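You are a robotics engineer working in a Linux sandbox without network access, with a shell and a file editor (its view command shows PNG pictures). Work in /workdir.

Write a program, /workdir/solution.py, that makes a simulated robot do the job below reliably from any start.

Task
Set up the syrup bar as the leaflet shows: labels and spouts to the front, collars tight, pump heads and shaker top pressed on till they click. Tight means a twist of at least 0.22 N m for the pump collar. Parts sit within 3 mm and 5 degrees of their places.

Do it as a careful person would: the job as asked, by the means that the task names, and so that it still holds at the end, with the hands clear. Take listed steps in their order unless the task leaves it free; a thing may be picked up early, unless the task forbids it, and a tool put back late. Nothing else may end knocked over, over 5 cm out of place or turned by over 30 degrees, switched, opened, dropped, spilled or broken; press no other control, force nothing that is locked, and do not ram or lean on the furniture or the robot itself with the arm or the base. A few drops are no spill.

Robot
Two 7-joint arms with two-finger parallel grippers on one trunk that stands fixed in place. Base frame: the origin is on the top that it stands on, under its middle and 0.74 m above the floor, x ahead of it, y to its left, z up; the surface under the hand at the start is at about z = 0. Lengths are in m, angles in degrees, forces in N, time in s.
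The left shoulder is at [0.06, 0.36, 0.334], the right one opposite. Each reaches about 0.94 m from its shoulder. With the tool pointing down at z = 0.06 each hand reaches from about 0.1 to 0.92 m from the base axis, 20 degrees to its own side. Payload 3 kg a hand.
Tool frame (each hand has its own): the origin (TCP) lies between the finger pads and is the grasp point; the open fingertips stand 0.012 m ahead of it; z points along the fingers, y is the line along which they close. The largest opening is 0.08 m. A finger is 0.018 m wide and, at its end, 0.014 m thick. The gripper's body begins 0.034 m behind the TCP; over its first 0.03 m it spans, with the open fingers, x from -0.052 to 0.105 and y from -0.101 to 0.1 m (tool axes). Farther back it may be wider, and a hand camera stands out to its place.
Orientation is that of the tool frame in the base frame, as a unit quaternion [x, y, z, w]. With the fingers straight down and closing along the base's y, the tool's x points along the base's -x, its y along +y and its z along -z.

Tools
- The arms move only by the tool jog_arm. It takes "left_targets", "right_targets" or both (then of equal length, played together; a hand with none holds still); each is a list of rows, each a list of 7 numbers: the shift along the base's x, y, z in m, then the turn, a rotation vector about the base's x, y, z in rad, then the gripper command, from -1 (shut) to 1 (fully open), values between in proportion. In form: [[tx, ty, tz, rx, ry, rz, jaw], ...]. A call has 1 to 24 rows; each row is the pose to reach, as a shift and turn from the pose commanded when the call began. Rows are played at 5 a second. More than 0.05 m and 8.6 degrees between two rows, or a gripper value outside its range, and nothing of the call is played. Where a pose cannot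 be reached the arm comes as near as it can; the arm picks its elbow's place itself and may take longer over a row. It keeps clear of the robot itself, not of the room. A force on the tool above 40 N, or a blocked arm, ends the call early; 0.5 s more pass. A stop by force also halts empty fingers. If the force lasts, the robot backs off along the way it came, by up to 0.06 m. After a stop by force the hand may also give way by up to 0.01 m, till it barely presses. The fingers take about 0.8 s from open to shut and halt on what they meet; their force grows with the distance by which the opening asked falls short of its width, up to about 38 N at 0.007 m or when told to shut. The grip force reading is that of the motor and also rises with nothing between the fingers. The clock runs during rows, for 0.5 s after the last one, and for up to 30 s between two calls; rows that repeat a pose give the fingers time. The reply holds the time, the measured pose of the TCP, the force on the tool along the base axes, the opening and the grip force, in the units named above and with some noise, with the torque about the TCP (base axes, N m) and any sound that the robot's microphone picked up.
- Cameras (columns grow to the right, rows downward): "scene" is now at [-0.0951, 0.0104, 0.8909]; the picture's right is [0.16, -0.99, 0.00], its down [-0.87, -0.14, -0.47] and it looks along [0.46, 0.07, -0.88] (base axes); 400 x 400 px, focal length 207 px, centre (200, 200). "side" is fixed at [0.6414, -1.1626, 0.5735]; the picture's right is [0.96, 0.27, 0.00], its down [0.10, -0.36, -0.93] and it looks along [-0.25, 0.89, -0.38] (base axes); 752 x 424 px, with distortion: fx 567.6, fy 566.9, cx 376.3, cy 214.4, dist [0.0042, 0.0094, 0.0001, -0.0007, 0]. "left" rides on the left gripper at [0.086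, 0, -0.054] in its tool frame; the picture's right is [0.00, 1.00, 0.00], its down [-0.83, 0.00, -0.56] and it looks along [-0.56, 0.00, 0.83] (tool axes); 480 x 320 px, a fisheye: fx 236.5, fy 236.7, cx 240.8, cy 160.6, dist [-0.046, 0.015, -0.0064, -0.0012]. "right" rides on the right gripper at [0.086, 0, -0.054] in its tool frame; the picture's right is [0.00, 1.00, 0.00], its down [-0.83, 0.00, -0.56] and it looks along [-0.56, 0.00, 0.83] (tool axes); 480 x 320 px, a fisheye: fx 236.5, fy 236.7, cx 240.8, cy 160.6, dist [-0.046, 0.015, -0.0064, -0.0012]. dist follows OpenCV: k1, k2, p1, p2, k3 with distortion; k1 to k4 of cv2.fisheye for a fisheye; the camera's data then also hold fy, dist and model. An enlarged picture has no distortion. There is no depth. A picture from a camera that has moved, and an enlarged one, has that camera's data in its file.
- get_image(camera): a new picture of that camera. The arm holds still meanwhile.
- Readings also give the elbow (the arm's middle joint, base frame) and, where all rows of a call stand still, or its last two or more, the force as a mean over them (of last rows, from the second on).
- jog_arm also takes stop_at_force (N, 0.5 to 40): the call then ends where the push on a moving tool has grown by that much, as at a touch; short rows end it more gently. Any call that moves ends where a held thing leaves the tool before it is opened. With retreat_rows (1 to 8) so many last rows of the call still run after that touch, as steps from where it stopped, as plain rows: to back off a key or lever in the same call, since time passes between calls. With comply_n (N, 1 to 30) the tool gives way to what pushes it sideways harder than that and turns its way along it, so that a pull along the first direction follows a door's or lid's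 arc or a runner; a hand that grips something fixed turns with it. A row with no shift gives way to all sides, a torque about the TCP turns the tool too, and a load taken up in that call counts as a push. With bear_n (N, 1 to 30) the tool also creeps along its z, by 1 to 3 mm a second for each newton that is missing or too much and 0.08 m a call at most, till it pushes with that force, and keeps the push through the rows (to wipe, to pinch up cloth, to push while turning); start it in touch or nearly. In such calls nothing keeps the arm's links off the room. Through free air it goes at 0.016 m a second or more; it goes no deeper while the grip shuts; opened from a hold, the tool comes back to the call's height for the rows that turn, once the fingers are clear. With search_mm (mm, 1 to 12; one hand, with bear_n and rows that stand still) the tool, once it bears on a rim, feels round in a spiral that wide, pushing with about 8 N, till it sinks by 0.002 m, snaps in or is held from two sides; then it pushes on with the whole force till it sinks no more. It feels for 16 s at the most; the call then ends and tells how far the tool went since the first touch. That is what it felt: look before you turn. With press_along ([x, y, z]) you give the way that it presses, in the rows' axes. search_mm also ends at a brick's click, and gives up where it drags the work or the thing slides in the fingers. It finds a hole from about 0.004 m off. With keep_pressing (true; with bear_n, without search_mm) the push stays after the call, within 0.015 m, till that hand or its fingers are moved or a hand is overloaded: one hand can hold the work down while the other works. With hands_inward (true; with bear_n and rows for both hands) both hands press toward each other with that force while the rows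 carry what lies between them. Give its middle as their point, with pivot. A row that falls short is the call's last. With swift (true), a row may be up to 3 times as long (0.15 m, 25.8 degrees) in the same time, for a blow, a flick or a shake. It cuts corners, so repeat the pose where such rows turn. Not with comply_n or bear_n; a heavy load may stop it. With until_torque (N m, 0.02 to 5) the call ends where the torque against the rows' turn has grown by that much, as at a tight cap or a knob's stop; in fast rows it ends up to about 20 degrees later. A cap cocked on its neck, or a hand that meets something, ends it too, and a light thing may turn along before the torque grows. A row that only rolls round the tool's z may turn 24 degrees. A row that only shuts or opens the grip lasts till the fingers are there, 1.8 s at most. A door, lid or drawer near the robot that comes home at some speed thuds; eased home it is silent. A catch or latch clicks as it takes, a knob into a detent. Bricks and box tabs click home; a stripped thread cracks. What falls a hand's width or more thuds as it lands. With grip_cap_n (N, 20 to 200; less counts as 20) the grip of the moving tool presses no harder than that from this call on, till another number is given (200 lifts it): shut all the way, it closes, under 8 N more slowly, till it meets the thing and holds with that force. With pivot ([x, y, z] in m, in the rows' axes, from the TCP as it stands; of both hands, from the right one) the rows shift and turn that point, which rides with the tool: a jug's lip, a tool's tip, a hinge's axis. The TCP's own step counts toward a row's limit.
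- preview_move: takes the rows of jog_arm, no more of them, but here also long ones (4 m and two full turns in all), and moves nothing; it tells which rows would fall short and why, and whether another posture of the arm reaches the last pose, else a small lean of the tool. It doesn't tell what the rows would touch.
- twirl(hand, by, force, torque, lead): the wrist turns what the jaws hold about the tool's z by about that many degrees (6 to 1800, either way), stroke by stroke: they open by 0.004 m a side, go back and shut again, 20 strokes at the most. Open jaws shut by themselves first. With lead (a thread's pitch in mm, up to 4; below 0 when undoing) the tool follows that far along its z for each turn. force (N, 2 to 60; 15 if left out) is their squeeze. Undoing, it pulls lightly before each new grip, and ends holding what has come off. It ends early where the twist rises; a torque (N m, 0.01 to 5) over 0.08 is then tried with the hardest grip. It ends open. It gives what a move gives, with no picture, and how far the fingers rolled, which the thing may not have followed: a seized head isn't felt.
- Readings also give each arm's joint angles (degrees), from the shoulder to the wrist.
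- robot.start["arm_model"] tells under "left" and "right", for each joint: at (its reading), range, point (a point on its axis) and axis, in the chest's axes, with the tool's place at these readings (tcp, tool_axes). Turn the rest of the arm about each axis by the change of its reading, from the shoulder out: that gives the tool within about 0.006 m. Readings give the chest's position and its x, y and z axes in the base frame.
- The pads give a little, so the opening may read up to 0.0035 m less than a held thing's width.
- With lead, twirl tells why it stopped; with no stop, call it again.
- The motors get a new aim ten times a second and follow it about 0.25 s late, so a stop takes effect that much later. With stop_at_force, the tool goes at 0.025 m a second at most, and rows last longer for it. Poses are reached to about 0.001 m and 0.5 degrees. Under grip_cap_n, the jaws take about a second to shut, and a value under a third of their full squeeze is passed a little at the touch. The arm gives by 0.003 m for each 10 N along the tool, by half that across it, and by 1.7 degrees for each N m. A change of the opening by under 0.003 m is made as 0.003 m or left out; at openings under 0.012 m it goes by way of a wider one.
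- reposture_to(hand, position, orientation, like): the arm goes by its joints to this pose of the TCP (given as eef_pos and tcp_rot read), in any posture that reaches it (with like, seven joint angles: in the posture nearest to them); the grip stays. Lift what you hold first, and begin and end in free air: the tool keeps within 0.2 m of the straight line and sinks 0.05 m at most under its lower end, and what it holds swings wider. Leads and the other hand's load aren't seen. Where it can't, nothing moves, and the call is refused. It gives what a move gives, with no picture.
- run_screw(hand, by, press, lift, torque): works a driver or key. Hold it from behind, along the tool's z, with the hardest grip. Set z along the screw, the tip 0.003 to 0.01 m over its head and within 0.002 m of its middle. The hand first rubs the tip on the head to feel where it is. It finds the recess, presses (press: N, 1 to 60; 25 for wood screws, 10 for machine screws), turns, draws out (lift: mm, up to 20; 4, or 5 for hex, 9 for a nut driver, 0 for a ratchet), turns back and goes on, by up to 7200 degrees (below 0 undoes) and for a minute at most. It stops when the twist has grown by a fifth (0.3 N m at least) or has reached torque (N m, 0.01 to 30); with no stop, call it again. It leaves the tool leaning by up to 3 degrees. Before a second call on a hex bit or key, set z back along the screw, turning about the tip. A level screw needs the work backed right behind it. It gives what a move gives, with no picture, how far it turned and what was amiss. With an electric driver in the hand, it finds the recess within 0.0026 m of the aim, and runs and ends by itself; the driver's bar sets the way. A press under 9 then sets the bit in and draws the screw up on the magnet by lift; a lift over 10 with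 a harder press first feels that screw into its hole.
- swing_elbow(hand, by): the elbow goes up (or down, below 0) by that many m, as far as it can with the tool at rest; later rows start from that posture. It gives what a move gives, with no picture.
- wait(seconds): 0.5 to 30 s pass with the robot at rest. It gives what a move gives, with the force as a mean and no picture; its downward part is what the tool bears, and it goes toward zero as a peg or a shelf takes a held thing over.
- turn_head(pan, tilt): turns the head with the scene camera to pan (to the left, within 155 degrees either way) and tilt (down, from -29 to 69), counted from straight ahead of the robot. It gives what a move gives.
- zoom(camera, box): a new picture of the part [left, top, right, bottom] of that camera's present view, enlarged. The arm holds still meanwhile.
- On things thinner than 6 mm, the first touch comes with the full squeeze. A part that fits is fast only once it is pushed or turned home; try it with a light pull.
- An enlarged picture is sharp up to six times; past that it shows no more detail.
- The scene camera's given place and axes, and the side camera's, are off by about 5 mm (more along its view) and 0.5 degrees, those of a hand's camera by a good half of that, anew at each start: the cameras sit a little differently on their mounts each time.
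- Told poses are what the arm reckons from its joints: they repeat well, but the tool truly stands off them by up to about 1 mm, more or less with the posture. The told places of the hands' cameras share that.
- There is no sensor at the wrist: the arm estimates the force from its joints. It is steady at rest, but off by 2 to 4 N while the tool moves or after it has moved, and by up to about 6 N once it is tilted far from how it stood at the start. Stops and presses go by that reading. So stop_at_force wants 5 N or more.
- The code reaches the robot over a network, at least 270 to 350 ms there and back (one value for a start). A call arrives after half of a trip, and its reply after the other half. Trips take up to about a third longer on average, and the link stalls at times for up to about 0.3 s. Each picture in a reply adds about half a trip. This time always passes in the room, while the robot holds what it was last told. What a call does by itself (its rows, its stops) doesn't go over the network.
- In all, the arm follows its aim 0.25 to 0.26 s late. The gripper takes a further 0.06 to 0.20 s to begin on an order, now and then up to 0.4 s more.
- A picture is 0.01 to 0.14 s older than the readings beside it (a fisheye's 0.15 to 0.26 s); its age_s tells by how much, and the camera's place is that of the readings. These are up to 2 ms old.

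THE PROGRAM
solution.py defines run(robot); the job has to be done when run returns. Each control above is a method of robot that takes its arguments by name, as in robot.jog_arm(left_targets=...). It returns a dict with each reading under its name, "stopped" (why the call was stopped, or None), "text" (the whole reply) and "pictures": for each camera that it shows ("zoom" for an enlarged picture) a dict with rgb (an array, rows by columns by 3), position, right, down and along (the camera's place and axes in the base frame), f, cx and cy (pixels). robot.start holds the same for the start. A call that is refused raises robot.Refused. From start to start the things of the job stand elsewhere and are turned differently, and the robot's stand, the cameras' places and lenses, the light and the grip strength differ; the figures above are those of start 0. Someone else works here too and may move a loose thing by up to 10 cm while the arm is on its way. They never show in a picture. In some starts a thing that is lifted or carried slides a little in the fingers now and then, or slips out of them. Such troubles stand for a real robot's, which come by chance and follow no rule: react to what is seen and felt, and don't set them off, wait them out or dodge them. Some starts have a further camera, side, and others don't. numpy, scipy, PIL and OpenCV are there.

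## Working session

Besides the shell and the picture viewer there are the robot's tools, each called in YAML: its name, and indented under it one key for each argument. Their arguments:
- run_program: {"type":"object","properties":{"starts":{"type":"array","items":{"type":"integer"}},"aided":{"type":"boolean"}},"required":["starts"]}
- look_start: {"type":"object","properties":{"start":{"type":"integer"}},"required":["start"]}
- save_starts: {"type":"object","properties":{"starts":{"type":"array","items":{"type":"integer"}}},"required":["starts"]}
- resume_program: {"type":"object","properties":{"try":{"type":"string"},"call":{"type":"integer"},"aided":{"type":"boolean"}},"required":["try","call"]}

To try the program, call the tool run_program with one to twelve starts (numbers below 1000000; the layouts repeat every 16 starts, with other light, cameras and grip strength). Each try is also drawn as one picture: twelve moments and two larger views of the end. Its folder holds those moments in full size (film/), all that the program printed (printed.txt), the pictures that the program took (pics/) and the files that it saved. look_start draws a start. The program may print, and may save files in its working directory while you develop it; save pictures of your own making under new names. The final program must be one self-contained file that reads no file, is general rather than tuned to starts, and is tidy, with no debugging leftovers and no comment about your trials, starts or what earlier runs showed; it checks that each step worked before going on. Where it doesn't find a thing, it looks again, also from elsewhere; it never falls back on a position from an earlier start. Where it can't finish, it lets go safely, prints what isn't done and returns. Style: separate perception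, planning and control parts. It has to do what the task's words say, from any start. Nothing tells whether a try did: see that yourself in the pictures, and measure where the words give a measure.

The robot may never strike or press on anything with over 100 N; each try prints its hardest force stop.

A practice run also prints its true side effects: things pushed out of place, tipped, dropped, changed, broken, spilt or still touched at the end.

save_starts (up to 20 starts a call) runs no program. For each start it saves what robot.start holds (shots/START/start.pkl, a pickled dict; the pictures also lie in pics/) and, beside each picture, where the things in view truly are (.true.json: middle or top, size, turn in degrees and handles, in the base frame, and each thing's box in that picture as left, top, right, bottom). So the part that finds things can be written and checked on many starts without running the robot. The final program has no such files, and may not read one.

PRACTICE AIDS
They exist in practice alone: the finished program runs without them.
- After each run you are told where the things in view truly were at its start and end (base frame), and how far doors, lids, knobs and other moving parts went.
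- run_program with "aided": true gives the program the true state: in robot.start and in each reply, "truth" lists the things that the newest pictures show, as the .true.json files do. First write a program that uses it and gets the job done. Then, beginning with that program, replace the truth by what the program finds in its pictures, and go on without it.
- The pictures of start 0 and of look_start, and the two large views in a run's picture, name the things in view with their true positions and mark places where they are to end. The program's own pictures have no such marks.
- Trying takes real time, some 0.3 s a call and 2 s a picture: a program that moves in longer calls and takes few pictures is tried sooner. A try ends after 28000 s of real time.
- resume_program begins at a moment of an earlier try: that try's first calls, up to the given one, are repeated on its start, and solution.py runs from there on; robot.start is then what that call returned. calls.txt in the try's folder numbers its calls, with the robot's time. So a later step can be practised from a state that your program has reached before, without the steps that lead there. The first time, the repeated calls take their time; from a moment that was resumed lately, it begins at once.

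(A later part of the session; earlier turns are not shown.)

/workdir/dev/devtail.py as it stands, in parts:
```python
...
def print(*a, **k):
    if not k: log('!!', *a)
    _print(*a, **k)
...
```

```bash
cd /workdir/dev; cat p3_plan.py
```

```text
# ======================================================================================================
# Planning, part 1: kinematics, clearance, postures and ways
# ======================================================================================================

# Modified Denavit-Hartenberg rows (a, d, cos alpha, sin alpha) of the arm, and the tool on its last link.
LINKS = [(0, 0.333, 1, 0), (0, 0, 0, -1), (0, 0.316, 0, 1), (0.0825, 0, 0, 1), (-0.0825, 0.384, 0, -1),
         (0, 0, 0, 1), (0.088, 0, 0, 1)]
TOOL_ON_WRIST = pose((0, 0, 0.207), turn("z", np.pi))
EASY_POSTURE = np.array([0, 0, 0, -120, 0, 120, 0]) * DEG
JOINT_WEIGHTS = np.array([1.0, 1.5, 1.0, 1.5, 1.0, 1.0, 0.4])

# Balls (link, x, y, z, radius) that cover the arm; link 8 is the tool. The first ones stay round the shoulder.
SHOULDER_BALLS = 8
ARM_BALLS = np.array([
    (0, 0, 0, 0.05, 0.085), (0, -0.08, 0, 0.04, 0.08),
    (1, 0, -0.065, 0, 0.064), (1, 0, -0.03, -0.05, 0.062), (1, 0, 0, -0.12, 0.06), (1, 0, 0, -0.19, 0.06),
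    (2, 0, 0, 0.065, 0.064), (2, 0, -0.05, 0.03, 0.062), (2, 0, -0.12, 0, 0.06), (2, 0, -0.18, 0, 0.06),
    (3, 0, 0, -0.09, 0.06), (3, 0.035, 0.02, -0.045, 0.058), (3, 0.0825, 0.055, 0, 0.057),
    (4, 0, 0, 0.055, 0.057), (4, -0.045, 0.04, 0.025, 0.058), (4, -0.0825, 0.09, 0, 0.06),
    (5, 0, 0, -0.23, 0.06), (5, 0, 0.03, -0.18, 0.055), (5, 0, 0.07, -0.13, 0.04), (5, 0, 0.085, -0.07, 0.042),
    (5, 0, 0.075, 0, 0.056),
    (6, 0, 0, -0.005, 0.056), (6, 0.088, 0.035, 0, 0.05), (6, 0.088, -0.015, 0, 0.05),
    (7, 0, 0, 0.07, 0.048), (8, 0, -0.058, -0.122, 0.032)])
HAND_BALLS = np.array(
    [(8, 0, y, z, 0.025) for y in np.linspace(-0.079, 0.079, 7) for z in (-0.057, -0.078)]
    + [(8, -0.036, y, z, 0.017) for y in (-0.02, 0, 0.02) for z in (-0.056, -0.08)]
    + [(8, 0.088, 0, -0.056, 0.021), (8, 0.06, 0, -0.075, 0.014), (8, 0.035, 0, -0.09, 0.016)])
FINGER_BALLS = np.array([(8, 0, 0.007, 0.003, 0.01), (8, 0, 0.01, -0.011, 0.011), (8, 0, 0.013, -0.026, 0.013)])
ARM_MARGIN, HAND_MARGIN, POST_MARGIN, JOINT_MARGIN = 0.008, 0.002, 0.01, 4 * DEG
WIDE_BERTH, NARROW_BERTH = 0.035, 0.015
# The robot makes no move by the joints that brings this ball of the forearm so near to that one of the other shoulder.
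FOREARM_BALL, SHOULDER_BALL, SHOULDER_BERTH = 19, 6, 0.3

HEAD_POST = [cylinder(0.058, (0, 0.09)), box((-0.115, 0.075), (-0.03, 0.03), (0.085, 0.12)),
             Solid(pose((-0.095, 0, 0.39), turn("y", -17.5 * DEG)), (0, 0, 0.3), 0.028),
             Solid(pose((-0.15, 0, 0.8), turn("y", 10 * DEG)), (0, 0, 0.18), 0.07)]


def link_pose(i, angle):
    a, d, ca, sa = LINKS[i]
    c, s = np.cos(angle), np.sin(angle)
    T = np.zeros(np.shape(angle) + (4, 4))
    T[..., 0, 0], T[..., 0, 1], T[..., 0, 3] = c, -s, a
    T[..., 1, 0], T[..., 1, 1], T[..., 1, 2], T[..., 1, 3] = s * ca, c * ca, -sa, -d * sa
    T[..., 2, 0], T[..., 2, 1], T[..., 2, 2], T[..., 2, 3] = s * sa, c * sa, ca, d * ca
    T[..., 3, 3] = 1
    return T


class Arm:
    """Kinematics of one arm. Postures are rows of seven angles in the convention of LINKS."""

    def __init__(self, hand, model):
        side = -1 if hand == "left" else 1
        self.hand = hand
        self.sign = np.array([side, 1, side, -1, side, -1, side])
        self.zero = np.array([0, 0, 0, 0, 0, np.pi, 0])
        self.base = pose((*model["point"][0][:2], 0.001))
        self.low, self.high = np.sort(self.from_readings(np.array(model["range"]).T), axis=0)

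    def from_readings(self, readings):
        return np.radians(readings) * self.sign + self.zero

    def to_readings(self, q):
        return np.degrees((q - self.zero) * self.sign)

    def frames(self, q):
        chain = [np.broadcast_to(self.base, q.shape[:-1] + (4, 4))]
        for i in range(7):
            chain.append(chain[-1] @ link_pose(i, q[..., i]))
        return np.stack(chain + [chain[-1] @ TOOL_ON_WRIST], -3)

    def tool(self, q):
        return self.frames(q)[..., 8, :, :]

    @staticmethod
    def jacobian(frames):
        axes = frames[..., 1:8, :3, 2]
        levers = frames[..., 8:, :3, 3] - frames[..., 1:8, :3, 3]
        return np.swapaxes(np.concatenate([np.cross(axes, levers), axes], -1), -1, -2)

    def joint_room(self, q):
        return np.minimum(q - self.low, self.high - q).min(-1)

    def postures(self, T, spacing=14 * DEG):
        """Postures that put the tool at T, in closed form for a sweep of the last joint."""
        q7 = np.linspace(self.low[6], self.high[6], 329)
        wrist = inverse(self.base) @ T @ inverse(TOOL_ON_WRIST) @ np.linalg.inv(link_pose(6, q7))
        shoulder = np.einsum("nji,nj->ni", wrist[:, :3, :3], [0, 0, LINKS[0][1]] - wrist[:, :3, 3])
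        offset, upper, fore = LINKS[3][0], LINKS[2][1], LINKS[4][1]
        a, b = np.hypot(offset, upper), np.hypot(offset, fore)
        bend = (a * a + b * b - (shoulder ** 2).sum(1)) / (2 * a * b)
        q4 = np.arccos(np.clip(bend, -1, 1)) - np.pi - np.arctan(offset / upper) - np.arctan(offset / fore)
        seen = np.linalg.inv(link_pose(3, q4) @ link_pose(4, 0 * q4)) @ [0, 0, -upper, 1]
        slant = seen[:, 2] / np.hypot(shoulder[:, 0], shoulder[:, 1])
        found = []
        for branch in (1, -1):
            q6 = np.arctan2(shoulder[:, 0], shoulder[:, 1]) + branch * np.arccos(np.clip(slant, -1, 1))
            w = np.einsum("nij,nj->ni", link_pose(5, q6)[:, :3, :3], shoulder)
            q5 = np.arctan2(seen[:, 1], seen[:, 0]) - np.arctan2(w[:, 1], w[:, 0])
            R = wrist[:, :3, :3] @ np.swapaxes((link_pose(3, q4) @ link_pose(4, q5) @ link_pose(5, q6))[:, :3, :3], 1, 2)
            for k in (1, -1):
                q = np.stack([np.arctan2(k * R[:, 1, 2], k * R[:, 0, 2]), k * np.arccos(np.clip(R[:, 2, 2], -1, 1)),
                              np.arctan2(k * R[:, 2, 1], -k * R[:, 2, 0]), q4, q5, q6, q7], 1)
                found.append(q[(np.abs(bend) < 1) & (np.abs(slant) < 1)])
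        q = (np.concatenate(found) - self.low) % (2 * np.pi) + self.low
        q = q[self.joint_room(q) > JOINT_MARGIN]
        travelled = np.cumsum(np.linalg.norm(np.diff(q, axis=0, prepend=q[:1]), axis=1))
        return q[np.unique(travelled // spacing, return_index=True)[1]]

    def step_to(self, q, T):
        """One least-motion step of postures q toward the tool pose T, and how far off they were."""
        frames = self.frames(q)
        tool = frames[..., 8, :, :]
        error = np.concatenate([T[..., :3, 3] - tool[..., :3, 3],
                                np.cross(tool[..., :3, :3], T[..., :3, :3], axis=-2).sum(-1) / 2], -1)
        J = self.jacobian(frames)
        Jt = np.swapaxes(J, -1, -2)
        step = (Jt @ np.linalg.solve(J @ Jt + 1e-5 * np.eye(6), error[..., None]))[..., 0]
        return q + step, np.linalg.norm(error * [1, 1, 1, 0.2, 0.2, 0.2], axis=-1)

    def follow(self, q, poses):
        """The postures (steps, n, 7) that straight moves through `poses` lead to, and which ones keep up."""
        trail, keeps_up = [q], np.ones(len(q), bool)
        for A, B in zip(poses, poses[1:]):
            shift, spin = B[:3, 3] - A[:3, 3], rotation_between(A, B)
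            count = int(max(np.linalg.norm(shift) / 0.03, np.linalg.norm(spin) / (10 * DEG))) + 1
            for t in np.arange(1, count + 1) / count:
                T = pose(A[:3, 3] + t * shift, Rotation.from_rotvec(t * spin).as_matrix() @ A[:3, :3])
                q, error = self.step_to(self.step_to(q, T)[0], T)
                keeps_up &= (error < 0.005) & (np.abs(q - trail[-1]).max(-1) < 25 * DEG)
                trail.append(q)
        return np.array(trail), keeps_up

    def balls(self, q, table):
        frames = self.frames(q)[..., table[:, 0].astype(int), :3, :]
        return (frames[..., :3] @ table[:, 1:4, None])[..., 0] + frames[..., 3]


class Space:
    """What one arm, with its opening and load, has to keep clear of, and how far the load may lean on its way."""

    def __init__(self, arm, solids, other_arm, other_q, opening=0.08, load=(), max_lean=np.pi):
        fingers = FINGER_BALLS + [0, 0, opening / 2, 0, 0]
        self.arm, self.solids, self.max_lean = arm, list(solids), max_lean
        self.table = np.vstack([ARM_BALLS, HAND_BALLS, fingers, fingers * [1, 1, -1, 1, 1], np.reshape(load, (-1, 5))])
        self.radii = self.table[:, 4]
        self.margins = np.zeros(len(self.table))
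        self.margins[:len(ARM_BALLS) + len(HAND_BALLS)] = HAND_MARGIN
        self.margins[:len(ARM_BALLS)] = ARM_MARGIN
        self.moving = np.arange(len(self.table)) >= SHOULDER_BALLS
        other = np.vstack([ARM_BALLS, HAND_BALLS[::3], [(8, 0, y, -0.012, 0.03) for y in (-0.04, 0.04)]])
        self.other_centres, self.other_radii = other_arm.balls(other_q, other), self._guarded(other)

    @staticmethod
    def _guarded(table):
        """The radii within which the robot does not let its moving parts come near these balls."""
        return table[:, 4] + np.where((table[:, 0] <= 1) & (np.abs(table[:, 2]) < 0.01), 0.026, 0.016)

    def clearances(self, q):
        """The least room, beyond the margins, of the arm's links and of the hand with its load."""
        centres = self.arm.balls(q, self.table).astype(np.float32)
        links = self.table[:, 0]
        room = distances(self.solids, centres).min(-1) - self.margins
        robot = np.minimum(distances(HEAD_POST, centres).min(-1) - POST_MARGIN, self._gaps(centres, self.other_centres, self.other_radii))
        for near, far in ((links <= 1, links >= 5), (links == 2, links >= 6), (links == 3, links >= 8)):
            gaps = self._gaps(centres[..., far, :], centres[..., near, :], self._guarded(self.table[near]))
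            robot[..., far] = np.minimum(robot[..., far], gaps)
        room = np.minimum(room, robot) - self.radii
        return room[..., self.moving & (links < 7)].min(-1), room[..., links >= 7].min(-1)

    @staticmethod
    def _gaps(points, centres, radii):
        squares = ((points ** 2).sum(-1)[..., None] + (centres ** 2).sum(-1)[..., None, :]
                   - 2 * points @ np.swapaxes(centres, -1, -2))
        return (np.sqrt(np.maximum(squares, 0)) - radii).min(-1)

    def rate(self, q, poses):
        """A cost for each start posture of going straight through `poses`; infinite where it can't."""
        trail, keeps_up = self.arm.follow(q, poses)
        joints = self.arm.joint_room(trail).min(0)
        cost = np.full(len(q), np.inf)
        ok = np.flatnonzero(keeps_up & (joints > JOINT_MARGIN))
        if len(ok):
            trail = trail[:, ok]
            links, hand = (room.min(0) for room in self.clearances(trail))
            agility = np.linalg.svd(self.arm.jacobian(self.arm.frames(trail[[0, -1]])), compute_uv=False)[..., -1].min(0)
            forearm = self.arm.balls(trail[[0, -1]], ARM_BALLS[[FOREARM_BALL]])[..., 0, :]
            cramped = np.linalg.norm(forearm - self.other_centres[SHOULDER_BALL], axis=-1).min(0) < SHOULDER_BERTH
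            value = (1.5 * cramped + 3 * np.clip(1 - links / 0.06, 0, 1) ** 2 + 2 * np.clip(1 - hand / 0.02, 0, 1) ** 2
                     + 3 * np.clip(1 - joints[ok] / (25 * DEG), 0, 1) ** 2 + 3 * np.clip(1 - agility / 0.1, 0, 1) ** 2
                     + 0.25 * (((trail[0] - EASY_POSTURE) * [0.6, 0.7, 1, 0.3, 1.2, 0.5, 0.5]) ** 2).sum(-1))
            cost[ok] = np.where((links > 0) & (hand > 0) & (agility > 0.025), value, np.inf)
        return cost

    def allows(self, q, poses):
        return bool(np.isfinite(self.rate(q[None], poses)[0]))

    def best_postures(self, poses, near=None):
        """(cost, start posture) for going straight through `poses`, the best first."""
        q = self.arm.postures(poses[0])
        if len(q):
            q = q[np.minimum(*self.clearances(q)) > 0]
        if not len(q):
            return []
        cost = self.rate(q, poses)
        if near is not None:
            cost = cost + 0.15 * np.abs(q - near).max(-1)
        return [(cost[i], q[i]) for i in np.argsort(cost) if np.isfinite(cost[i])]

    def leg_is_free(self, start, goal, margin):
        """Whether a straight move of the joints is clear and keeps the tool near its line and its lean."""
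        t = np.linspace(0, 1, int(np.abs(goal - start).max() / (2.5 * DEG)) + 3)[:, None]
        q = start + t * (goal - start)
        tools = self.arm.tool(q)
        points = tools[:, :3, 3]
        line = unit(points[-1] - points[0])
        along = np.clip((points - points[0]) @ line, 0, np.linalg.norm(points[-1] - points[0]))
        gravity = tools[:, 2, :3]
        if (np.linalg.norm(points - points[0] - along[:, None] * line, axis=1).max() > 0.15
                or points[:, 2].min() < min(points[0, 2], points[-1, 2]) - 0.035
                or (gravity @ gravity[0]).min() < np.cos(self.max_lean)):
            return False
        ramp = np.minimum(t, 1 - t)[:, 0] * np.abs(goal - start).max() / (20 * DEG)
        for room, wanted, gain in zip(self.clearances(q), (0.015, margin), (0.008, margin)):
            at_ends = np.where(t[:, 0] < 0.5, room[0], room[-1])
            if (room < np.minimum(wanted, at_ends - 0.002 + gain * ramp)).any():
                return False
        return True

    def _above(self, q):
        """The posture q, and those that a free move straight up from it leads to."""
        found = [q]
        for rise in (0.06, 0.13, 0.2):
            T = self.arm.tool(q)
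            trail, keeps_up = self.arm.follow(q[None], [T, raised(T, rise)])
            if keeps_up[0] and self.arm.joint_room(trail[-1, 0]) > JOINT_MARGIN and self.leg_is_free(q, trail[-1, 0], 0.0):
                found.append(trail[-1, 0])
        return found

    def _milestones(self, start, goal, count, spread):
        """Postures in free air about the line from start to goal, with the wrist bent so that a load stays upright."""
        chance = np.random.default_rng(count)
        t = np.clip(chance.uniform(-0.1, 1.1, (count, 1)), 0, 1)
        q = start + t * (goal - start) + chance.normal(0, spread, (count, 7)) * chance.uniform(0.2, 1, (count, 1)) / JOINT_WEIGHTS ** 0.5
        up = unit(np.hstack([1 - t, t]) @ self.arm.tool(np.array([start, goal]))[:, 2, :3])
        for _ in range(5):
            frames = self.arm.frames(q)
            error = np.cross((frames[:, 8, :3, :3] @ up[..., None])[..., 0], UP)
            q[:, 4:6] += np.clip((np.linalg.pinv(np.swapaxes(frames[:, 5:7, :2, 2], 1, 2)) @ error[:, :2, None])[..., 0], -0.5, 0.5)
        q = q[(np.linalg.norm(error, axis=1) < 0.02) & (self.arm.joint_room(q) > JOINT_MARGIN)]
        links, hand = self.clearances(q)
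        return q[(links > 0.02) & (hand > NARROW_BERTH + 0.005)]

    def _route(self, nodes):
        """The shortest free chain of near postures from the first node to the second, or None."""
        lengths, others = cKDTree(nodes * JOINT_WEIGHTS).query(nodes * JOINT_WEIGHTS, min(16, len(nodes)))
        crowding = 1 + 2 * np.clip(1 - np.minimum(*self.clearances(nodes)) / 0.06, 0, 1)
        graph = csr_matrix(((lengths * crowding[:, None] + 1e-6).ravel(), others.ravel(), np.arange(len(nodes) + 1) * others.shape[1]))
        graph, checked = graph.maximum(graph.T), set()
        for _ in range(120):
            costs, after = dijkstra(graph, indices=1, return_predecessors=True)
            if costs[0] > 1e5:
                return None
            chain = [0]
            while chain[-1] != 1:
                chain.append(after[chain[-1]])
            legs = set(zip(chain, chain[1:])) - checked
            blocked = [(i, j) for i, j in legs if not self.leg_is_free(nodes[i], nodes[j], NARROW_BERTH)]
            if not blocked:
                return nodes[chain]
            checked |= legs
            for i, j in blocked:
                graph[i, j] = graph[j, i] = 1e6
        return None

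    def _straightened(self, chain):
        way, here = [], 0
        while here < len(chain) - 1:
            here = next((k for k in range(len(chain) - 1, here + 1, -1) if self.leg_is_free(chain[here], chain[k], WIDE_BERTH)), here + 1)
            way.append(chain[here])
        return way

    def way(self, start, goal):
        """Postures to pass through from start to goal by straight moves of the joints, or None."""
        if self.leg_is_free(start, goal, WIDE_BERTH):
            return [goal]
        starts, goals = self._above(start), self._above(goal)
        for i, j in sorted(np.ndindex(len(starts), len(goals)), key=sum)[1:]:
            if self.leg_is_free(starts[i], goals[j], WIDE_BERTH):
                return [starts[i]] * (i > 0) + [goals[j]] + [goal] * (j > 0)
        for count, spread in ((600, 0.4), (3000, 0.7)):
            milestones = self._milestones(starts[-1], goals[-1], count, spread)
            chain = self._route(np.vstack([start, goal, *starts[1:], *goals[1:], milestones]))
            if chain is not None:
                return self._straightened(chain)
        return None


def arm_shadow(arm, q, last_link=8):
    """Solids that stand for the arm, up to a link, where it hides things from a camera."""
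    table = np.vstack([ARM_BALLS, HAND_BALLS[::2]])
    table = table[table[:, 0] <= last_link]
    return [cylinder(radius, span(centre[2], 0.6 * radius), *centre[:2]) for centre, radius in zip(arm.balls(q, table), table[:, 4])]
```

```bash
cd /workdir/runs; for d in 023_start*; do echo "$d: $(grep -c zoom $d/log.txt) zooms; $(grep -E 'LACKING|REAL|REFUSED|Traceback' $d/log.txt | cut -c1-160 | tr '\n' '|')"; done; grep -h -A30 '^area' 023_start5/log.txt | cut -c1-150
```

```text
023_start0: 21 zooms; LACKING []|REAL 207 cpu 37|
023_start1: 21 zooms; LACKING []|REAL 202 cpu 33|
023_start10: 22 zooms; LACKING []|REAL 226 cpu 40|
023_start11: 21 zooms; LACKING []|REAL 200 cpu 34|
023_start12: 21 zooms; LACKING []|REAL 216 cpu 36|
023_start13: 21 zooms; #36 reposture_to {} REFUSED it found no way there; nothing moved right [0.212, -0.513, 0.279] [-19.6, -40.3, -19.9, 159.3, -13.6, 90.0, 2.0]|LACKING []|REAL 202 cpu 36|
023_start3: 21 zooms; LACKING []|REAL 197 cpu 33|
023_start5: 32 zooms; LACKING ['chocolate flask']|REAL 244 cpu 48|
023_start6: 21 zooms; LACKING []|REAL 211 cpu 37|
023_start7: 25 zooms; LACKING []|REAL 220 cpu 38|
023_start8: 31 zooms; LACKING ['chocolate flask']|REAL 251 cpu 48|
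023_start9: 20 zooms; LACKING []|REAL 218 cpu 38|
area [[-0.02, 0.8040000000000005], [-0.85, 0.6160000000000014]]
   stand [379.31 -48.52   0.02] -89  ERR [-0.7  1.5  0. ] yaw -0.3 tilt 0.0/0
   leaflet [573.   -71.88   0.08] -90  
   rack [ 462.08 -429.92    0.  ] 75  
   pump [ 442.12 -505.32    6.  ] 75  ERR [ 0.1 -0.3  0. ] yaw 0.0 tilt 0.0/0
   pump [ 455.43 -455.05    6.  ] 75  ERR [ 0.4 -0.   0. ] yaw 0.0 tilt 0.0/0
   pump [ 468.73 -404.78    6.  ] 75  ERR [0.7 0.2 0. ] yaw 0.0 tilt 0.0/0
   pump [ 482.04 -354.51    6.  ] 75  ERR [ 0.  -0.5  0. ] yaw 0.0 tilt 0.0/0
   cake batter flask [436.13 247.05   0.  ] 4 {3: 0.0} ERR [ 0.1  3.  -0.5] yaw -0.6 tilt 0.0/0
   raspberry flask [498.15 352.21   0.  ] 44 {3: 0.0} ERR [ 0.1  4.2 -0.5] yaw -1.3 tilt 0.0/0
   mint flask [207.09  11.65   0.  ] 33  ERR [-0.9  0.6 -0.5] yaw -0.3 tilt 0.0/0
   sprinkle shaker [227.86 415.52   0.  ] 0  ERR [-2.1  3.5  0. ] yaw -0.0 tilt 0.0/0
   drip trough [495.18  33.05   0.  ] 81  ERR [-12.8   6.    0. ] yaw 0.1 tilt 0.0/0
   pump collar [ 167.54 -249.2     0.  ] 0  ERR [-0.5 -1.2 -0.5] yaw -0.0 tilt 0.0/0
   pump collar [ 226.23 -219.19    0.  ] 0  ERR [-0.8 -0.2 -0.5] yaw -0.0 tilt 0.0/0
   pump collar [ 351.62 -531.01    0.  ] 0  
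   pump head [ 355.86 -381.63    0.  ] -21  ERR [-0.6  0.3 -0.5] yaw -1.4 tilt 0.0/0
   pump head [234.28 297.25   0.  ] 3  
   pump head [ 331.42 -286.39    0.  ] -13  ERR [-1.1 -0.4 -0.5] yaw -1.6 tilt 0.0/0
   pump head [217.1  192.32   0.  ] -79  
   shaker top [ 234.03 -131.57    0.  ] 56  
   pump collar [ 231.64 -448.09    0.  ] 0  ERR [-0.4  0.9 -0.5] yaw -0.0 tilt 0.0/0
LACKING ['chocolate flask']
REAL 244 cpu 48
```

```bash
cd /workdir/dev; cat p2a_fit.py p2b_find.py
```

```text
# ======================================================================================================
# Perception, part 1: pictures, and poses measured from the edges in them
# ======================================================================================================

CAMERA_ON_TOOL = pose((0.086, 0, -0.054), np.array([[0, -0.8272, -0.5619], [1, 0, 0], [0, -0.5619, 0.8272]]))
RESTING = np.array([0.02, 0.02, 0.0002, 0.001, 0.001, 0.5])
UNCALIBRATED = np.array([0.02, 0.02, 0.004, 0.005, 0.005, 0.5])
HELD_FIRM = np.array([0.001, 0.001, 0.0004, 0.007, 0.007, 0.03])
HELD_LOOSELY = np.array([0.004, 0.001, 0.004, 0.01, 0.08, 0.1])


def twist(values):
    return pose(values[:3], Rotation.from_rotvec(values[3:]).as_matrix())


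def sample(image, uv):
    flat = np.asarray(uv, np.float32).reshape(-1, 2)
    padded = np.resize(flat, (max(1, -(-len(flat) // 1024)), 1024, 2))
    values = cv2.remap(image, padded, None, cv2.INTER_LINEAR, borderMode=cv2.BORDER_REPLICATE)
    return values.reshape((-1,) + image.shape[2:])[:len(flat)].reshape(np.shape(uv)[:-1] + image.shape[2:])


def hidden(points, eye, solids, slack=0.0003):
    """Which points have one of the solids between them and the eye."""
    result = np.zeros(len(points), bool)
    if not len(solids):
        return result
    centres = np.array([solid.frame[:3, 3] for solid in solids]) - eye
    sizes = np.linalg.norm([np.add(solid.half, (solid.radius, 0, 0)) for solid in solids], axis=1)
    grazed = (centres ** 2).sum(1)[:, None] - (centres @ unit(points - eye).T) ** 2 < sizes[:, None] ** 2
    for k in np.flatnonzero(grazed.any(1)):
        solid, back, chosen = solids[k], inverse(solids[k].frame), grazed[k] & ~result
        start = apply(back, points[chosen])
        ray = apply(back, eye) - start + 1e-9
        half = np.array(solid.half) + [solid.radius, solid.radius, 0] - slack
        a, b = (-half - start) / ray, (half - start) / ray
        enter, leave = np.minimum(a, b).max(1), np.maximum(a, b).min(1)
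        if solid.radius:
            square = (ray[:, :2] ** 2).sum(1)
            middle = -(start[:, :2] * ray[:, :2]).sum(1) / square
            reach = middle ** 2 - ((start[:, :2] ** 2).sum(1) - half[0] ** 2) / square
            enter = np.maximum(enter, middle - np.sqrt(np.maximum(reach, 0)))
            leave = np.minimum(leave, middle + np.sqrt(np.maximum(reach, 0)))
        result[chosen] = np.maximum(enter, 0) < np.minimum(leave, 1)
    return result


@dataclass
class Tones:
    """The smoothed logarithm of a picture's colours, with the size of its slope's noise."""
    image: np.ndarray
    noise: float
    blur: float

    @cached_property
    def edges(self):
        """For each pixel, twice the direction across an edge, as a vector that is as long as the edge is clear."""
        gx, gy = (cv2.Sobel(self.image, cv2.CV_32F, *order, scale=1 / 8) for order in ((1, 0), (0, 1)))
        xx, yy, xy = (np.einsum("ijk,ijk->ij", a, b) for a, b in ((gx, gx), (gy, gy), (gx, gy)))
        window = 2 * int(self.blur + 0.5) + 1
        scale = cv2.dilate(xx + yy, np.ones((window, window))) + (2.5 * self.noise) ** 2
        return np.dstack([(xx - yy) / scale, 2 * xy / scale]).astype(np.float32)


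class Picture:
    """A picture with its camera. `mount` corrects the told pose; `blockers` are solids that may hide things."""

    def __init__(self, data, camera, mount=np.eye(4), blockers=()):
        self.rgb, self.camera, self.blockers = data["rgb"], camera, list(blockers)
        axes = Rotation.from_matrix(np.column_stack([data["right"], data["down"], data["along"]])).as_matrix()
        self.told = pose(data["position"], axes)
        self.pose = self.told @ mount
        self.focal = np.array([data["f"], data.get("fy", data["f"])])
        self.centre = np.array([data["cx"], data["cy"]]) - (0.5 if camera == "scene" else 0.0)
        self.fisheye = data["dist"] if data.get("model") == "fisheye" else None
        self.size = np.array(self.rgb.shape[1::-1])
        self.logarithm = np.log(self.rgb + np.float32(0.15 * np.percentile(self.rgb[::4, ::4], 75) + 2))
        self._tones = {}

    @property
    def eye(self):
        return self.pose[:3, 3]

    def project(self, points):
        local = (points - self.eye) @ self.pose[:3, :3]
        if self.fisheye is None:
            return local[..., :2] / np.maximum(local[..., 2:], 1e-4) * self.focal + self.centre
        radius = np.linalg.norm(local[..., :2], axis=-1, keepdims=True) + 1e-12
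        angle = np.minimum(np.arctan2(radius, local[..., 2:]), 1.4)
        bent = angle * np.polyval(np.r_[self.fisheye[::-1], 1], angle ** 2)
        return local[..., :2] / radius * bent * self.focal + self.centre

    def shows(self, uv, border=3):
        u, v = np.moveaxis(uv, -1, 0)
        inside = (u > border) & (v > border) & (u < self.size[0] - 1 - border) & (v < self.size[1] - 1 - border)
        return inside if self.fisheye is None else inside & (np.linalg.norm(uv - self.centre, axis=-1) < 0.48 * self.size[0])

    def grain(self, point):
        """The size of a pixel at this point."""
        return np.linalg.norm(point - self.eye) / self.focal[0]

    def tones(self, blur):
        blur = 2 ** (round(2 * np.log2(max(blur, 0.7))) / 2)
        if blur not in self._tones:
            image = cv2.GaussianBlur(self.logarithm, (0, 0), blur)
            noise = np.median(np.linalg.norm(np.diff(image[::5], axis=1), axis=-1)) + 0.004 / blur
            self._tones[blur] = Tones(image, noise, blur)
        return self._tones[blur]


class Outline:
    """The edge points of a shape at pose T that a picture shows, or with `whole` all that face its camera."""

    def __init__(self, shape, T, picture, whole=False):
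        eye = apply(inverse(T), picture.eye)
        rows = np.vstack(shape.edges(eye))
        keep = ~hidden(rows[:, :3], eye, shape.opaque) & (np.abs((unit(rows[:, :3] - eye) * rows[:, 3:]).sum(1)) < 0.96)
        if not whole:
            points = apply(T, rows[keep, :3])
            keep[keep] = picture.shows(picture.project(points)) & ~hidden(points, picture.eye, picture.blockers)
        self.picture, self.index, self.local = picture, np.flatnonzero(keep), rows[keep]
        self.place(T)

    def place(self, T):
        self.points = apply(T, self.local[:, :3])
        self.uv = self.picture.project(self.points)
        self.along = unit(self.picture.project(self.points + 1e-5 * self.local[:, 3:] @ T[:3, :3].T) - self.uv)
        self.across = self.along[:, ::-1] * [1, -1]

    def match(self, reach):
        """For each point: how far off the likeliest edge within `reach` lies, how sure that is, and
        the direction in space in which that distance is counted."""
        picture = self.picture
        slopes = np.stack([((picture.project(self.points + 1e-5 * axis) - self.uv) * self.across).sum(1) / 1e-5
                           for axis in np.eye(3)], 1)
        scale = np.linalg.norm(slopes, axis=1)
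        pixels = max(reach * np.median(scale), 1.3)
        blur = max(pixels / 5, 0.8)
        tones = picture.tones(blur)
        steps = np.arange(-pixels - 1.5 * blur, pixels + 1.6 * blur, blur / 2)
        steps -= steps.mean()
        strip = (self.uv[:, None, None] + steps[:, None, None] * self.across[:, None, None]
                 + blur * np.array([-3, -1, 1, 3])[:, None] * self.along[:, None, None])
        slope = np.gradient(sample(tones.image, strip), blur / 2, axis=1)
        strength = np.linalg.norm(slope.mean(2), axis=-1)
        ragged = slope.var(2).sum(-1)[:, 1:-1]
        before, here, after = strength[:, :-2], strength[:, 1:-1], strength[:, 2:]
        offsets = steps[1:-1] + blur / 4 * np.clip((after - before) / np.maximum(2 * here - before - after, 1e-9), -1, 1)
        clear = np.where((here > before) & (here >= after), here ** 2 / (here ** 2 + (1.5 * tones.noise) ** 2 + 2 * ragged), 0)
        merit = clear * (here / strength.max(1, keepdims=True).clip(1e-9)) ** 0.7 * np.exp(-(offsets / pixels) ** 2)
        best = (np.arange(len(merit)), merit.argmax(1))
        sure = clear[best] * np.clip(1 - (offsets[best] / pixels) ** 2, 0, 1) ** 2
        return offsets[best] / scale, sure, slopes / scale[:, None]


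@dataclass
class Fit:
    pose: np.ndarray
    support: float
    count: int


def levers(points, directions, frame):
    """How a distance along each direction grows with a twist of the points in `frame`."""
    return np.hstack([directions @ frame[:3, :3], np.cross(points - frame[:3, 3], directions) @ frame[:3, :3]])


def refine(shape, T, pictures, freedom=RESTING, reach=0.002, axes=None, expected=None):
    """Draws the shape's edges onto those in the pictures. `freedom` is how far the pose is likely to be
    from `expected`, as shifts and turns in the frame `axes`."""
    expected = T if expected is None else expected
    axes = expected if axes is None else axes
    change = inverse(axes) @ T @ inverse(expected) @ axes
    state = np.r_[change[:3, 3], Rotation.from_matrix(change[:3, :3]).as_rotvec()]
    finest = max(0.0004, 1.3 * min(p.grain(T[:3, 3]) for p in pictures))
    fit = Fit(T, 0.0, 0)
    for window in np.r_[np.geomspace(max(reach, finest), finest, 6), finest, finest]:
        normal, pull, sures = np.diag(freedom ** -2.0), -state / freedom ** 2, []
        for outline in (Outline(shape, T, picture) for picture in pictures):
            if len(outline.points) > 5:
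                offsets, sure, directions = outline.match(window)
                J = levers(outline.points, directions, shifted(axes, axes[:3, :3] @ state[:3]))
                weight = sure * min(1, 100 / len(sure)) / (0.6 * window) ** 2
                normal, pull = normal + J.T @ (J * weight[:, None]), pull + J.T @ (weight * offsets)
                sures.append(sure)
        if not sures:
            break
        state = state + np.linalg.solve(normal, pull)
        T = axes @ twist(state) @ inverse(axes) @ expected
        fit = Fit(T, np.concatenate(sures).mean(), sum(map(len, sures)))
    return fit


def search(shape, guesses, shifts, picture, step, keep=3):
    """The poses among all guesses, each moved by all shifts, whose edges lie best on the picture's."""
    edges = picture.tones(0.7 * step / picture.grain(guesses[0][:3, 3])).edges
    scores = np.zeros((len(guesses), len(shifts)))
    for k, T in enumerate(guesses):
        outline = Outline(shape, T, picture)
        every = len(outline.points) // 120 + 1
        points, (nx, ny) = outline.points[::every], outline.across[::every].T
        uv = picture.project(points + shifts[:, None])
        seen = picture.shows(uv)
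        agreement = np.einsum("spk,kp->sp", sample(edges, uv), [nx * nx - ny * ny, 2 * nx * ny])
        scores[k] = (agreement * seen).sum(1) / (seen.sum(1) + 10)
    found = []
    for _ in range(keep):
        k, i = np.unravel_index(scores.argmax(), scores.shape)
        found.append(shifted(guesses[k], shifts[i]))
        near = [j for j, T in enumerate(guesses) if np.linalg.norm(rotation_between(T, guesses[k])) < 15 * DEG]
        scores[np.ix_(near, np.linalg.norm(shifts - shifts[i], axis=1) < 2.5 * step)] = -1
    return found


def grid_of(step, *spans):
    """Shifts within an ellipse whose half axes are the given vectors."""
    counts = [max(1, int(round(np.linalg.norm(v) / step))) for v in spans]
    t = np.stack(np.meshgrid(*[np.linspace(-1, 1, 2 * n + 1) for n in counts]), -1).reshape(-1, len(spans))
    return t[np.linalg.norm(t, axis=1) < 1.1] @ np.array(spans)


def locate(shape, T, picture, radius, swing=0.0, freedom=RESTING):
    """The best fit of an upright shape within `radius` of T, and turned by up to `swing` from it."""
    step = max(radius / 14, 0.0007, 0.8 * picture.grain(T[:3, 3]))
    swing = min(swing, shape.symmetry / 2)
    count = int(np.ceil(swing * shape.radius / (2 * step)))
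    guesses = [T @ upright(0, 0, 0, yaw) for yaw in np.linspace(-swing, swing, 2 * count + 1) * (count > 0)]
    if freedom[2] > 0.002:
        guesses = [shifted(G, depth * picture.pose[:3, 2]) for G in guesses for depth in freedom[2] * np.linspace(-2, 2, 7)]
    starts = search(shape, guesses, grid_of(step, (radius, 0, 0), (0, radius, 0)), picture, step)
    return max((refine(shape, start, [picture], freedom, 2 * step) for start in starts), key=lambda fit: fit.support)


def locate_in_hand(shape, T, tool, picture):
    """The fit of a shape that is held at T, unless one that has slid along the pads, or turned between them, fits better."""
    firm = refine(shape, T, [picture], HELD_FIRM, 0.0012, tool)
    pitches = np.linspace(-1, 1, 2 * int(np.linalg.norm(T[:3, 3] - tool[:3, 3]) / 0.02 + shape.radius / 0.012) + 3) * 10 * DEG
    yaws = np.linspace(-1, 1, 7) * 9 * DEG if shape in (HEAD, *FLASKS) else [0.0]
    guesses = [tool @ pose(rotation=turn("y", pitch)) @ inverse(tool) @ T @ upright(0, 0, 0, yaw) for pitch in pitches for yaw in yaws]
    starts = [firm.pose] + search(shape, guesses, grid_of(0.0008, 0.007 * tool[:3, 0], 0.007 * tool[:3, 2]), picture, 0.0008)
    slid = max((refine(shape, start, [picture], HELD_LOOSELY, 0.0015, tool, T) for start in starts), key=lambda fit: fit.support)
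    return slid if slid.support > firm.support + 0.15 else firm


def calibrate(shape, pictures, seen_at, known=None):
    """Fits a resting shape's pose, unless it is `known`, together with the error of the camera's mount, starting
    from where each picture by itself shows it. Returns the fit and the mount."""
    spread = np.r_[RESTING if known is None else [0.0003] * 6, [0.003] * 3, [0.006] * 3]
    state = np.zeros(12)
    T = upright(*seen_at[0][:2, 3], 0, yaw_of(seen_at[0])) if known is None else known
    in_camera = [inverse(picture.pose) @ seen for picture, seen in zip(pictures, seen_at)]
    for round_, window in enumerate((0.001, 0.001, 0.001, 0.001, 0.001, 0.0008, 0.0008)):
        normal, pull, sures = np.diag(spread ** -2.0), -state / spread ** 2, []
        for picture, seen in zip(pictures, in_camera):
            picture.pose = picture.told @ twist(state[6:])
            joint = T @ twist(state[:6])
            outline = Outline(shape, picture.pose @ seen if round_ < 4 else joint, picture)
            offsets, sure, directions = outline.match(window)
            offsets = offsets + ((outline.points - apply(joint, outline.local[:, :3])) * directions).sum(1)
            J = np.hstack([levers(outline.points, directions, joint), -levers(outline.points, directions, picture.pose)])
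            weight = sure * min(1, 30 / len(sure)) / 0.0007 ** 2 / (1 + (round_ > 1) * (offsets / 0.001) ** 2)
            normal, pull = normal + J.T @ (J * weight[:, None]), pull + J.T @ (weight * offsets)
            sures.append(sure)
        state = state + np.linalg.solve(normal, pull)
    return Fit(T @ twist(state[:6]), min(sure.mean() for sure in sures), sum(map(len, sures))), twist(state[6:])


# ======================================================================================================
# Perception, part 2: finding the things on the table
# ======================================================================================================

WHOLE_AREA = np.array([[-0.02, 0.78], [-0.85, 0.85]])


@dataclass
class Paint:
    """The tint that a thing shows at the points `core` (its brightness, redness and blueness against the table's),
    and the share of its edges that can be made out from afar."""
    core: np.ndarray
    tint: tuple
    spread: tuple
    clarity: float = 0.62

    def likeness(self, colours, table):
        tints = (colours - table) @ [[1 / 3, 1, 0], [1 / 3, -1, -1], [1 / 3, 0, 1]]
        return np.exp(-0.5 * (tints - self.tint) ** 2 @ np.power(self.spread, -2)).astype(np.float32)


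def lattice(xs, ys, zs):
    return np.stack(np.meshgrid(xs, ys, zs), -1).reshape(-1, 3)


def rings(z, *radii):
    return np.vstack([circle(radius, z, 12)[:, :3] for radius in radii])


FLASK_CORE = lattice((-0.02, 0.02), (-0.02, 0.02), (0.04, 0.06, 0.08, 0.09, 0.1))
PAINTS = {
    STAND: Paint(lattice(np.linspace(-0.18, 0.18, 12), (-0.05, 0, 0.05), [0.03]), (-0.8, 0, 0.1), (0.35, 0.17, 0.14), 0.5),
    RACK: Paint(lattice((-0.1, -0.052, 0, 0.052, 0.1), (-0.015, 0, 0.015), [RACK_Z]), (-0.1, 0.12, -0.17), (0.3, 0.08, 0.08), 0.72),
    TROUGH: Paint(lattice(np.linspace(-0.13, 0.13, 9), (-0.01, 0, 0.01), [0.02]), (0.1, -0.07, 0.13), (0.45, 0.12, 0.09), 0.56),
    FLASKS[0]: Paint(FLASK_CORE, (0.05, 0, -0.2), (0.3, 0.07, 0.08)),
    FLASKS[1]: Paint(FLASK_CORE, (-0.86, 0.11, 0.02), (0.35, 0.12, 0.1)),
    FLASKS[2]: Paint(FLASK_CORE, (-0.72, 0.6, 0.15), (0.35, 0.22, 0.12)),
    FLASKS[3]: Paint(FLASK_CORE, (-0.5, -0.45, -0.32), (0.35, 0.2, 0.17)),
    SHAKER: Paint(rings(0.03, 0.007, 0.014, 0.02), (-0.07, 0.23, 0.14), (0.3, 0.12, 0.08), 0.38),
    HEAD: Paint(rings(0.02, 0.007), (-0.75, -0.1, 0.17), (0.35, 0.12, 0.1), 0.7),
    COLLAR: Paint(rings(0.017, 0.012), (-0.15, 0.12, -0.54), (0.45, 0.15, 0.2), 0.75),
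    TOP: Paint(rings(0.016, 0.01, 0.018), (0.1, -0.08, 0.14), (0.6, 0.15, 0.12), 0.48),
}


def plan_view(picture, z, step, area):
    """The picture's colours on a level grid at height z, the grid's points, and which of them it shows."""
    x, y = (np.arange(low, high, step) for low, high in area)
    points = np.stack([*np.meshgrid(x, y), np.full((len(y), len(x)), z)], -1)
    uv = picture.project(points)
    coarse = points[::4, ::4]
    covered = hidden(coarse.reshape(-1, 3), picture.eye, picture.blockers).reshape(coarse.shape[:2])
    shown = picture.shows(uv) & ~np.repeat(np.repeat(covered, 4, 0), 4, 1)[:len(y), :len(x)]
    blur = 0.4 * step / picture.grain(points.mean((0, 1)))
    return sample(picture.tones(blur).image, uv), points, shown


def table_colour(picture, area):
    colours, _, shown = plan_view(picture, 0, 0.004, area)
    return np.median(colours[shown] if shown.any() else colours.reshape(-1, 3), axis=0)


def table_edges(picture, table):
    """The table's area, from where its colour ends at the sides and from the dark gap at its far edge."""
    colours, points, shown = plan_view(picture, 0, 0.004, np.array([[0.3, 0.92], [-1.0, 1.0]]))
    x, y = points[0, :, 0], points[:, 0, 1]
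    plain = Paint(None, (-0.1, 0, 0), (0.45, 0.12, 0.15)).likeness(colours, table) > 0.25
    share = (plain & shown)[:, x < 0.75].sum(1) / shown[:, x < 0.75].sum(1).clip(1)
    left = y[(y > 0.42) & ((ndimage.maximum_filter1d(share, 15, origin=-7) < 0.2) | (y == y[-1]))][0]
    brightness = np.median(colours[(y > left - 1.0) & (y < left)].mean(-1), axis=0)
    far = x[x > 0.7][np.gradient(brightness)[x > 0.7].argmin()]
    return np.array([[WHOLE_AREA[0, 0], far], [WHOLE_AREA[1, 0], left]])


def lid_template(shape, yaw, step, half):
    """Layers that correlate with edge directions along the lid's outline and with the right colour inside it."""
    rows, spin = np.vstack(shape.creases), np.exp(1j * yaw)
    rows = rows[np.abs(rows[:, 2] - shape.lid) < 0.0025]
    edge, along, core = ((v[:, 0] + 1j * v[:, 1]) * spin for v in (rows, rows[:, 3:], PAINTS[shape].core))
    template = np.zeros((2 * half + 1, 2 * half + 1, 3), np.float32)
    for layer, (places, weights) in enumerate(((edge, -(along ** 2).real), (edge, -(along ** 2).imag), (core, 0.5))):
        cells = tuple(np.round(v / step).astype(int) + half for v in (places.imag, places.real))
        np.add.at(template[..., layer], cells, weights / max(1, len(places)))
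    return template


def lid_matches(shape, picture, area, table):
    """Upright poses within the area at which the picture looks most like the shape's lid, the best first."""
    step = max(np.clip(shape.radius / 30, 0.0008, 0.003), picture.grain(np.r_[area.mean(1), 0]))
    half = int(shape.radius / step) + 1
    colours, points, shown = plan_view(picture, shape.lid, step, area + [-half * step, half * step])
    if shown.sum() < 100:
        return
    image = cv2.GaussianBlur(colours, (0, 0), 0.6)
    noise = np.median(np.linalg.norm(np.diff(image, axis=1), axis=-1)[shown[:, 1:]]) + 0.004
    likeness = PAINTS[shape].likeness(cv2.GaussianBlur(colours, (0, 0), 0.0015 / step), table) * shown
    layers = cv2.GaussianBlur(np.dstack([Tones(image, noise, 1).edges * shown[..., None], likeness]), (0, 0), 0.6)
    likely = cv2.dilate(cv2.GaussianBlur(likeness, (0, 0), 0.005 / step), np.ones((int(max(0.025, shape.radius) / step),) * 2)) > 0.35
    patches = ndimage.find_objects(ndimage.label(likely[half:-half, half:-half])[0])
    points, best = points[half:-half, half:-half], np.zeros(np.subtract(shown.shape, 2 * half), np.float32)
    best_yaw = np.zeros(best.shape)
    for yaw in np.linspace(0, shape.symmetry, int(shape.symmetry * half / 2.5) + 1, endpoint=False):
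        template = lid_template(shape, yaw, step, half)
        for patch in patches:
            score = cv2.matchTemplate(layers[tuple(slice(s.start, s.stop + 2 * half) for s in patch)], template, cv2.TM_CCORR)
            best_yaw[patch][score > best[patch]], best[patch] = yaw, np.maximum(best[patch], score)
    while best.max() > 0.2:
        cell = np.unravel_index(best.argmax(), best.shape)
        yield upright(*points[cell][:2], 0, best_yaw[cell])
        cv2.circle(best, (int(cell[1]), int(cell[0])), int(min(1.5 * shape.radius, 0.035) / step), 0, -1)


def spot(shape, picture, area, count, taken=(), freedom=RESTING):
    """Sightings (score, pose) of the shape standing within the area and clear of the solids `taken`, the surest first."""
    table, paint, found = table_colour(picture, area), PAINTS[shape], []
    for T in lid_matches(shape, picture, area, table):
        if len(taken) and distances(taken, apply(T, paint.core * [1, 1, 0] + 0.01 * UP)).min() < 0:
            continue
        yaws = (0, np.pi) if shape is STAND else (0,)
        fit = max((locate(shape, T @ upright(0, 0, 0, yaw), picture, 0.009, 0, freedom) for yaw in yaws), key=lambda fit: fit.support)
        colour = np.median(sample(picture.tones(1).image, picture.project(apply(fit.pose, paint.core))), axis=0)
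        share = fit.count / len(Outline(shape, fit.pose, picture, whole=True).points)
        found.append((fit.support / paint.clarity * paint.likeness(colour, table) ** 0.3 * min(1, share / 0.7), fit.pose))
        if len(found) == count + 2:
            break
    return sorted(found, key=lambda sighting: -sighting[0])


def spot_leaflet(picture, area):
    guesses = [upright(0.56, area[1, 1] - 0.65, 0, yaw) for yaw in np.arange(-115, -64, 2.5) * DEG]
    starts = search(LEAFLET, guesses, grid_of(0.006, (0.16, 0, 0), (0, 0.35, 0)), picture, 0.006, 2)
    return max((locate(LEAFLET, start, picture, 0.035, 2 * DEG) for start in starts), key=lambda fit: fit.support)


def label_signs(T, picture):
    """For each face of a flask that the picture shows well (by quarter turns from its front): how much it looks like
    the label, which has dark lettering on paper under a coloured band."""
    x, z = np.arange(-0.015, 0.015, 0.0004), np.arange(0.036, 0.086, 0.0004)
    signs = {}
    for quarter in range(4):
        face = T @ upright(0, 0, 0, quarter * np.pi / 2)
        points = apply(face, lattice(x, [-0.025], z)).reshape(len(x), len(z), 3)
        uv, probes = picture.project(points), points[::12, ::12].reshape(-1, 3)
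        facing = unit(picture.eye - points.mean((0, 1))) @ -face[:3, 1]
        if facing > 0.27 and picture.shows(uv).all() and hidden(probes, picture.eye, picture.blockers).mean() < 0.2:
            colours = sample(picture.tones(0.7).image, uv)
            strokes = cv2.morphologyEx(colours.mean(-1), cv2.MORPH_BLACKHAT, np.ones((1, 31)))
            paper, band = (np.median(colours[:, np.abs(z - height) < 0.004], axis=(0, 1)) for height in (0.067, 0.081))
            signs[quarter] = np.sqrt(np.percentile(strokes[:, np.abs(z - 0.054) < 0.009], 90) * max(0.0, (paper - band).max()))
    return signs
```

```bash
cd /workdir; cat dev/show.py; cat dev/lib.py | head -80; for s in 5 8; do python3 - <<E
import pickle
P=pickle.load(open('runs/023_start$s/pics.pkl','rb'))
for p in P:
    for t in p['truth'] or []:
        if 'chocolate' in t['name']: print($s,p['n'],p['camera'],t['centre'],t['yaw']);
E
done | awk '{k=$1" "$3; if(!(k in s)||$3!="scene"){print; s[k]=1}}'; grep -h '^area' runs/023_start8/log.txt
```

```text
import sys; sys.path.insert(0,'/workdir/dev')
from lib import *
# show.py RUN n n n ... : pictures taken at these call numbers
P={p['n']:p for p in run_pics(sys.argv[1])}
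save('a.png',grid([label(bright(P[int(n)]['rgb']),n) for n in sys.argv[2:]],3 if len(sys.argv)!=6 else 2))
import numpy as np, cv2, json, pickle, glob
def load_pic(path):
    j=json.load(open(path[:-4]+'.json'))
    for k in ('position','right','down','along','dist'):
        if k in j: j[k]=np.array(j[k],float)
    j['rgb']=cv2.imread(path)[...,::-1].copy()
    return j
def proj(p,X):
    X=np.asarray(X,float); d=X-p['position']
    x=d@p['right']; y=d@p['down']; z=d@p['along']
    f=p['f']; fy=p.get('fy',f)
    if p.get('model')=='fisheye':
        r=np.hypot(x,y)+1e-12; th=np.arctan2(r,z); k=p['dist']; t2=th*th
        td=th*(1+t2*(k[0]+t2*(k[1]+t2*(k[2]+t2*k[3]))))
        return np.stack([p['cx']+f*td*x/r,p['cy']+fy*td*y/r],-1)
    return np.stack([p['cx']+f*x/z,p['cy']+fy*y/z],-1)
def ortho(p,z=0,xr=(-0.2,0.9),yr=(-0.8,0.95),res=0.003):
    xs=np.arange(xr[1],xr[0],-res); ys=np.arange(yr[1],yr[0],-res)
    X,Y=np.meshgrid(xs,ys,indexing='ij')
    uv=proj(p,np.stack([X,Y,np.full_like(X,z)],-1)).astype(np.float32)
    return cv2.remap(p['rgb'],uv[...,0]-.5,uv[...,1]-.5,cv2.INTER_LINEAR)
def truth(s):
    return json.load(open(f'/workdir/shots/{s%16}/pics/000_scene.true.json'))['things']
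def save(name,rgb): cv2.imwrite('/workdir/v/'+name,np.ascontiguousarray(rgb[...,::-1]))
def grid(ims,n):
    h=max(i.shape[0] for i in ims); w=max(i.shape[1] for i in ims)
    ims=[cv2.copyMakeBorder(i,0,h-i.shape[0],0,w-i.shape[1],cv2.BORDER_CONSTANT) for i in ims]
    while len(ims)%n: ims.append(np.zeros_like(ims[0]))
    return np.vstack([np.hstack(ims[i:i+n]) for i in range(0,len(ims),n)])
def run_pics(run):
    meta=pickle.load(open(f'/workdir/runs/{run}/pics.pkl','rb'))
    files=[f for f in sorted(glob.glob(f'/workdir/runs/{run}/pics/*.png'),key=lambda f:int(f.split('/')[-1].split('_')[0])) if not f.split('/')[-1].startswith('000_')]
    out=[]; files=[f for f in files if 'zoom' in f][-len(meta):]
    for m,f in zip(meta,files):
        p=load_pic(f); assert np.allclose(p['position'],m['position'],atol=1e-3),f; p.update({k:v for k,v in m.items() if k not in p}); p['file']=f; out.append(p)
    return out
def bright(im,g=0.7): return (255*(np.clip(im/np.percentile(im,99.5),0,1))**g).astype(np.uint8)
def label(im,t): im=np.ascontiguousarray(im); cv2.putText(im,str(t),(4,16),0,0.55,(0,255,255),1); return im
def stitched(run):
    P=run_pics(run); t=P[2:10]; d=dict(t[0]); d['rgb']=np.vstack([np.hstack([p['rgb'] for p in t[4*j:4*j+4]]) for j in (0,1)]); return d,P
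5 4 scene [0.506, 0.471, 0.068] 173.0
5 14 left [0.506, 0.471, 0.068] 173.0
5 17 left [0.506, 0.471, 0.068] 173.0
5 22 right [0.506, 0.471, 0.068] 173.0
5 25 right [0.506, 0.471, 0.068] 173.0
5 37 right [0.506, 0.471, 0.068] 173.0
5 41 left [0.506, 0.471, 0.068] 173.0
5 48 left [0.506, 0.471, 0.068] 173.0
5 53 right [0.506, 0.471, 0.068] 173.0
5 56 right [0.506, 0.471, 0.068] 173.0
5 59 right [0.506, 0.471, 0.068] 173.0
5 62 right [0.506, 0.471, 0.068] 173.0
5 65 right [0.506, 0.471, 0.068] 173.0
5 68 right [0.506, 0.471, 0.068] 173.0
5 72 right [0.506, 0.471, 0.068] 173.0
5 75 right [0.506, 0.471, 0.068] 173.0
5 78 right [0.506, 0.471, 0.068] 173.0
8 5 scene [0.356, 0.484, 0.068] -156.0
8 14 left [0.356, 0.484, 0.068] -156.0
8 17 left [0.356, 0.484, 0.068] -156.0
8 22 right [0.356, 0.484, 0.068] -156.0
8 25 right [0.356, 0.484, 0.068] -156.0
8 38 left [0.356, 0.484, 0.068] -156.0
8 43 right [0.356, 0.484, 0.068] -156.0
8 45 right [0.356, 0.484, 0.068] -156.0
8 48 right [0.356, 0.484, 0.068] -156.0
8 51 right [0.356, 0.484, 0.068] -156.0
8 56 left [0.356, 0.484, 0.068] -156.0
8 59 left [0.356, 0.484, 0.068] -156.0
8 62 left [0.356, 0.484, 0.068] -156.0
8 66 left [0.356, 0.484, 0.068] -156.0
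8 69 left [0.356, 0.484, 0.068] -156.0
8 72 left [0.356, 0.484, 0.068] -156.0
area [[-0.02, 0.7840000000000005], [-0.85, 0.8120000000000016]]
```

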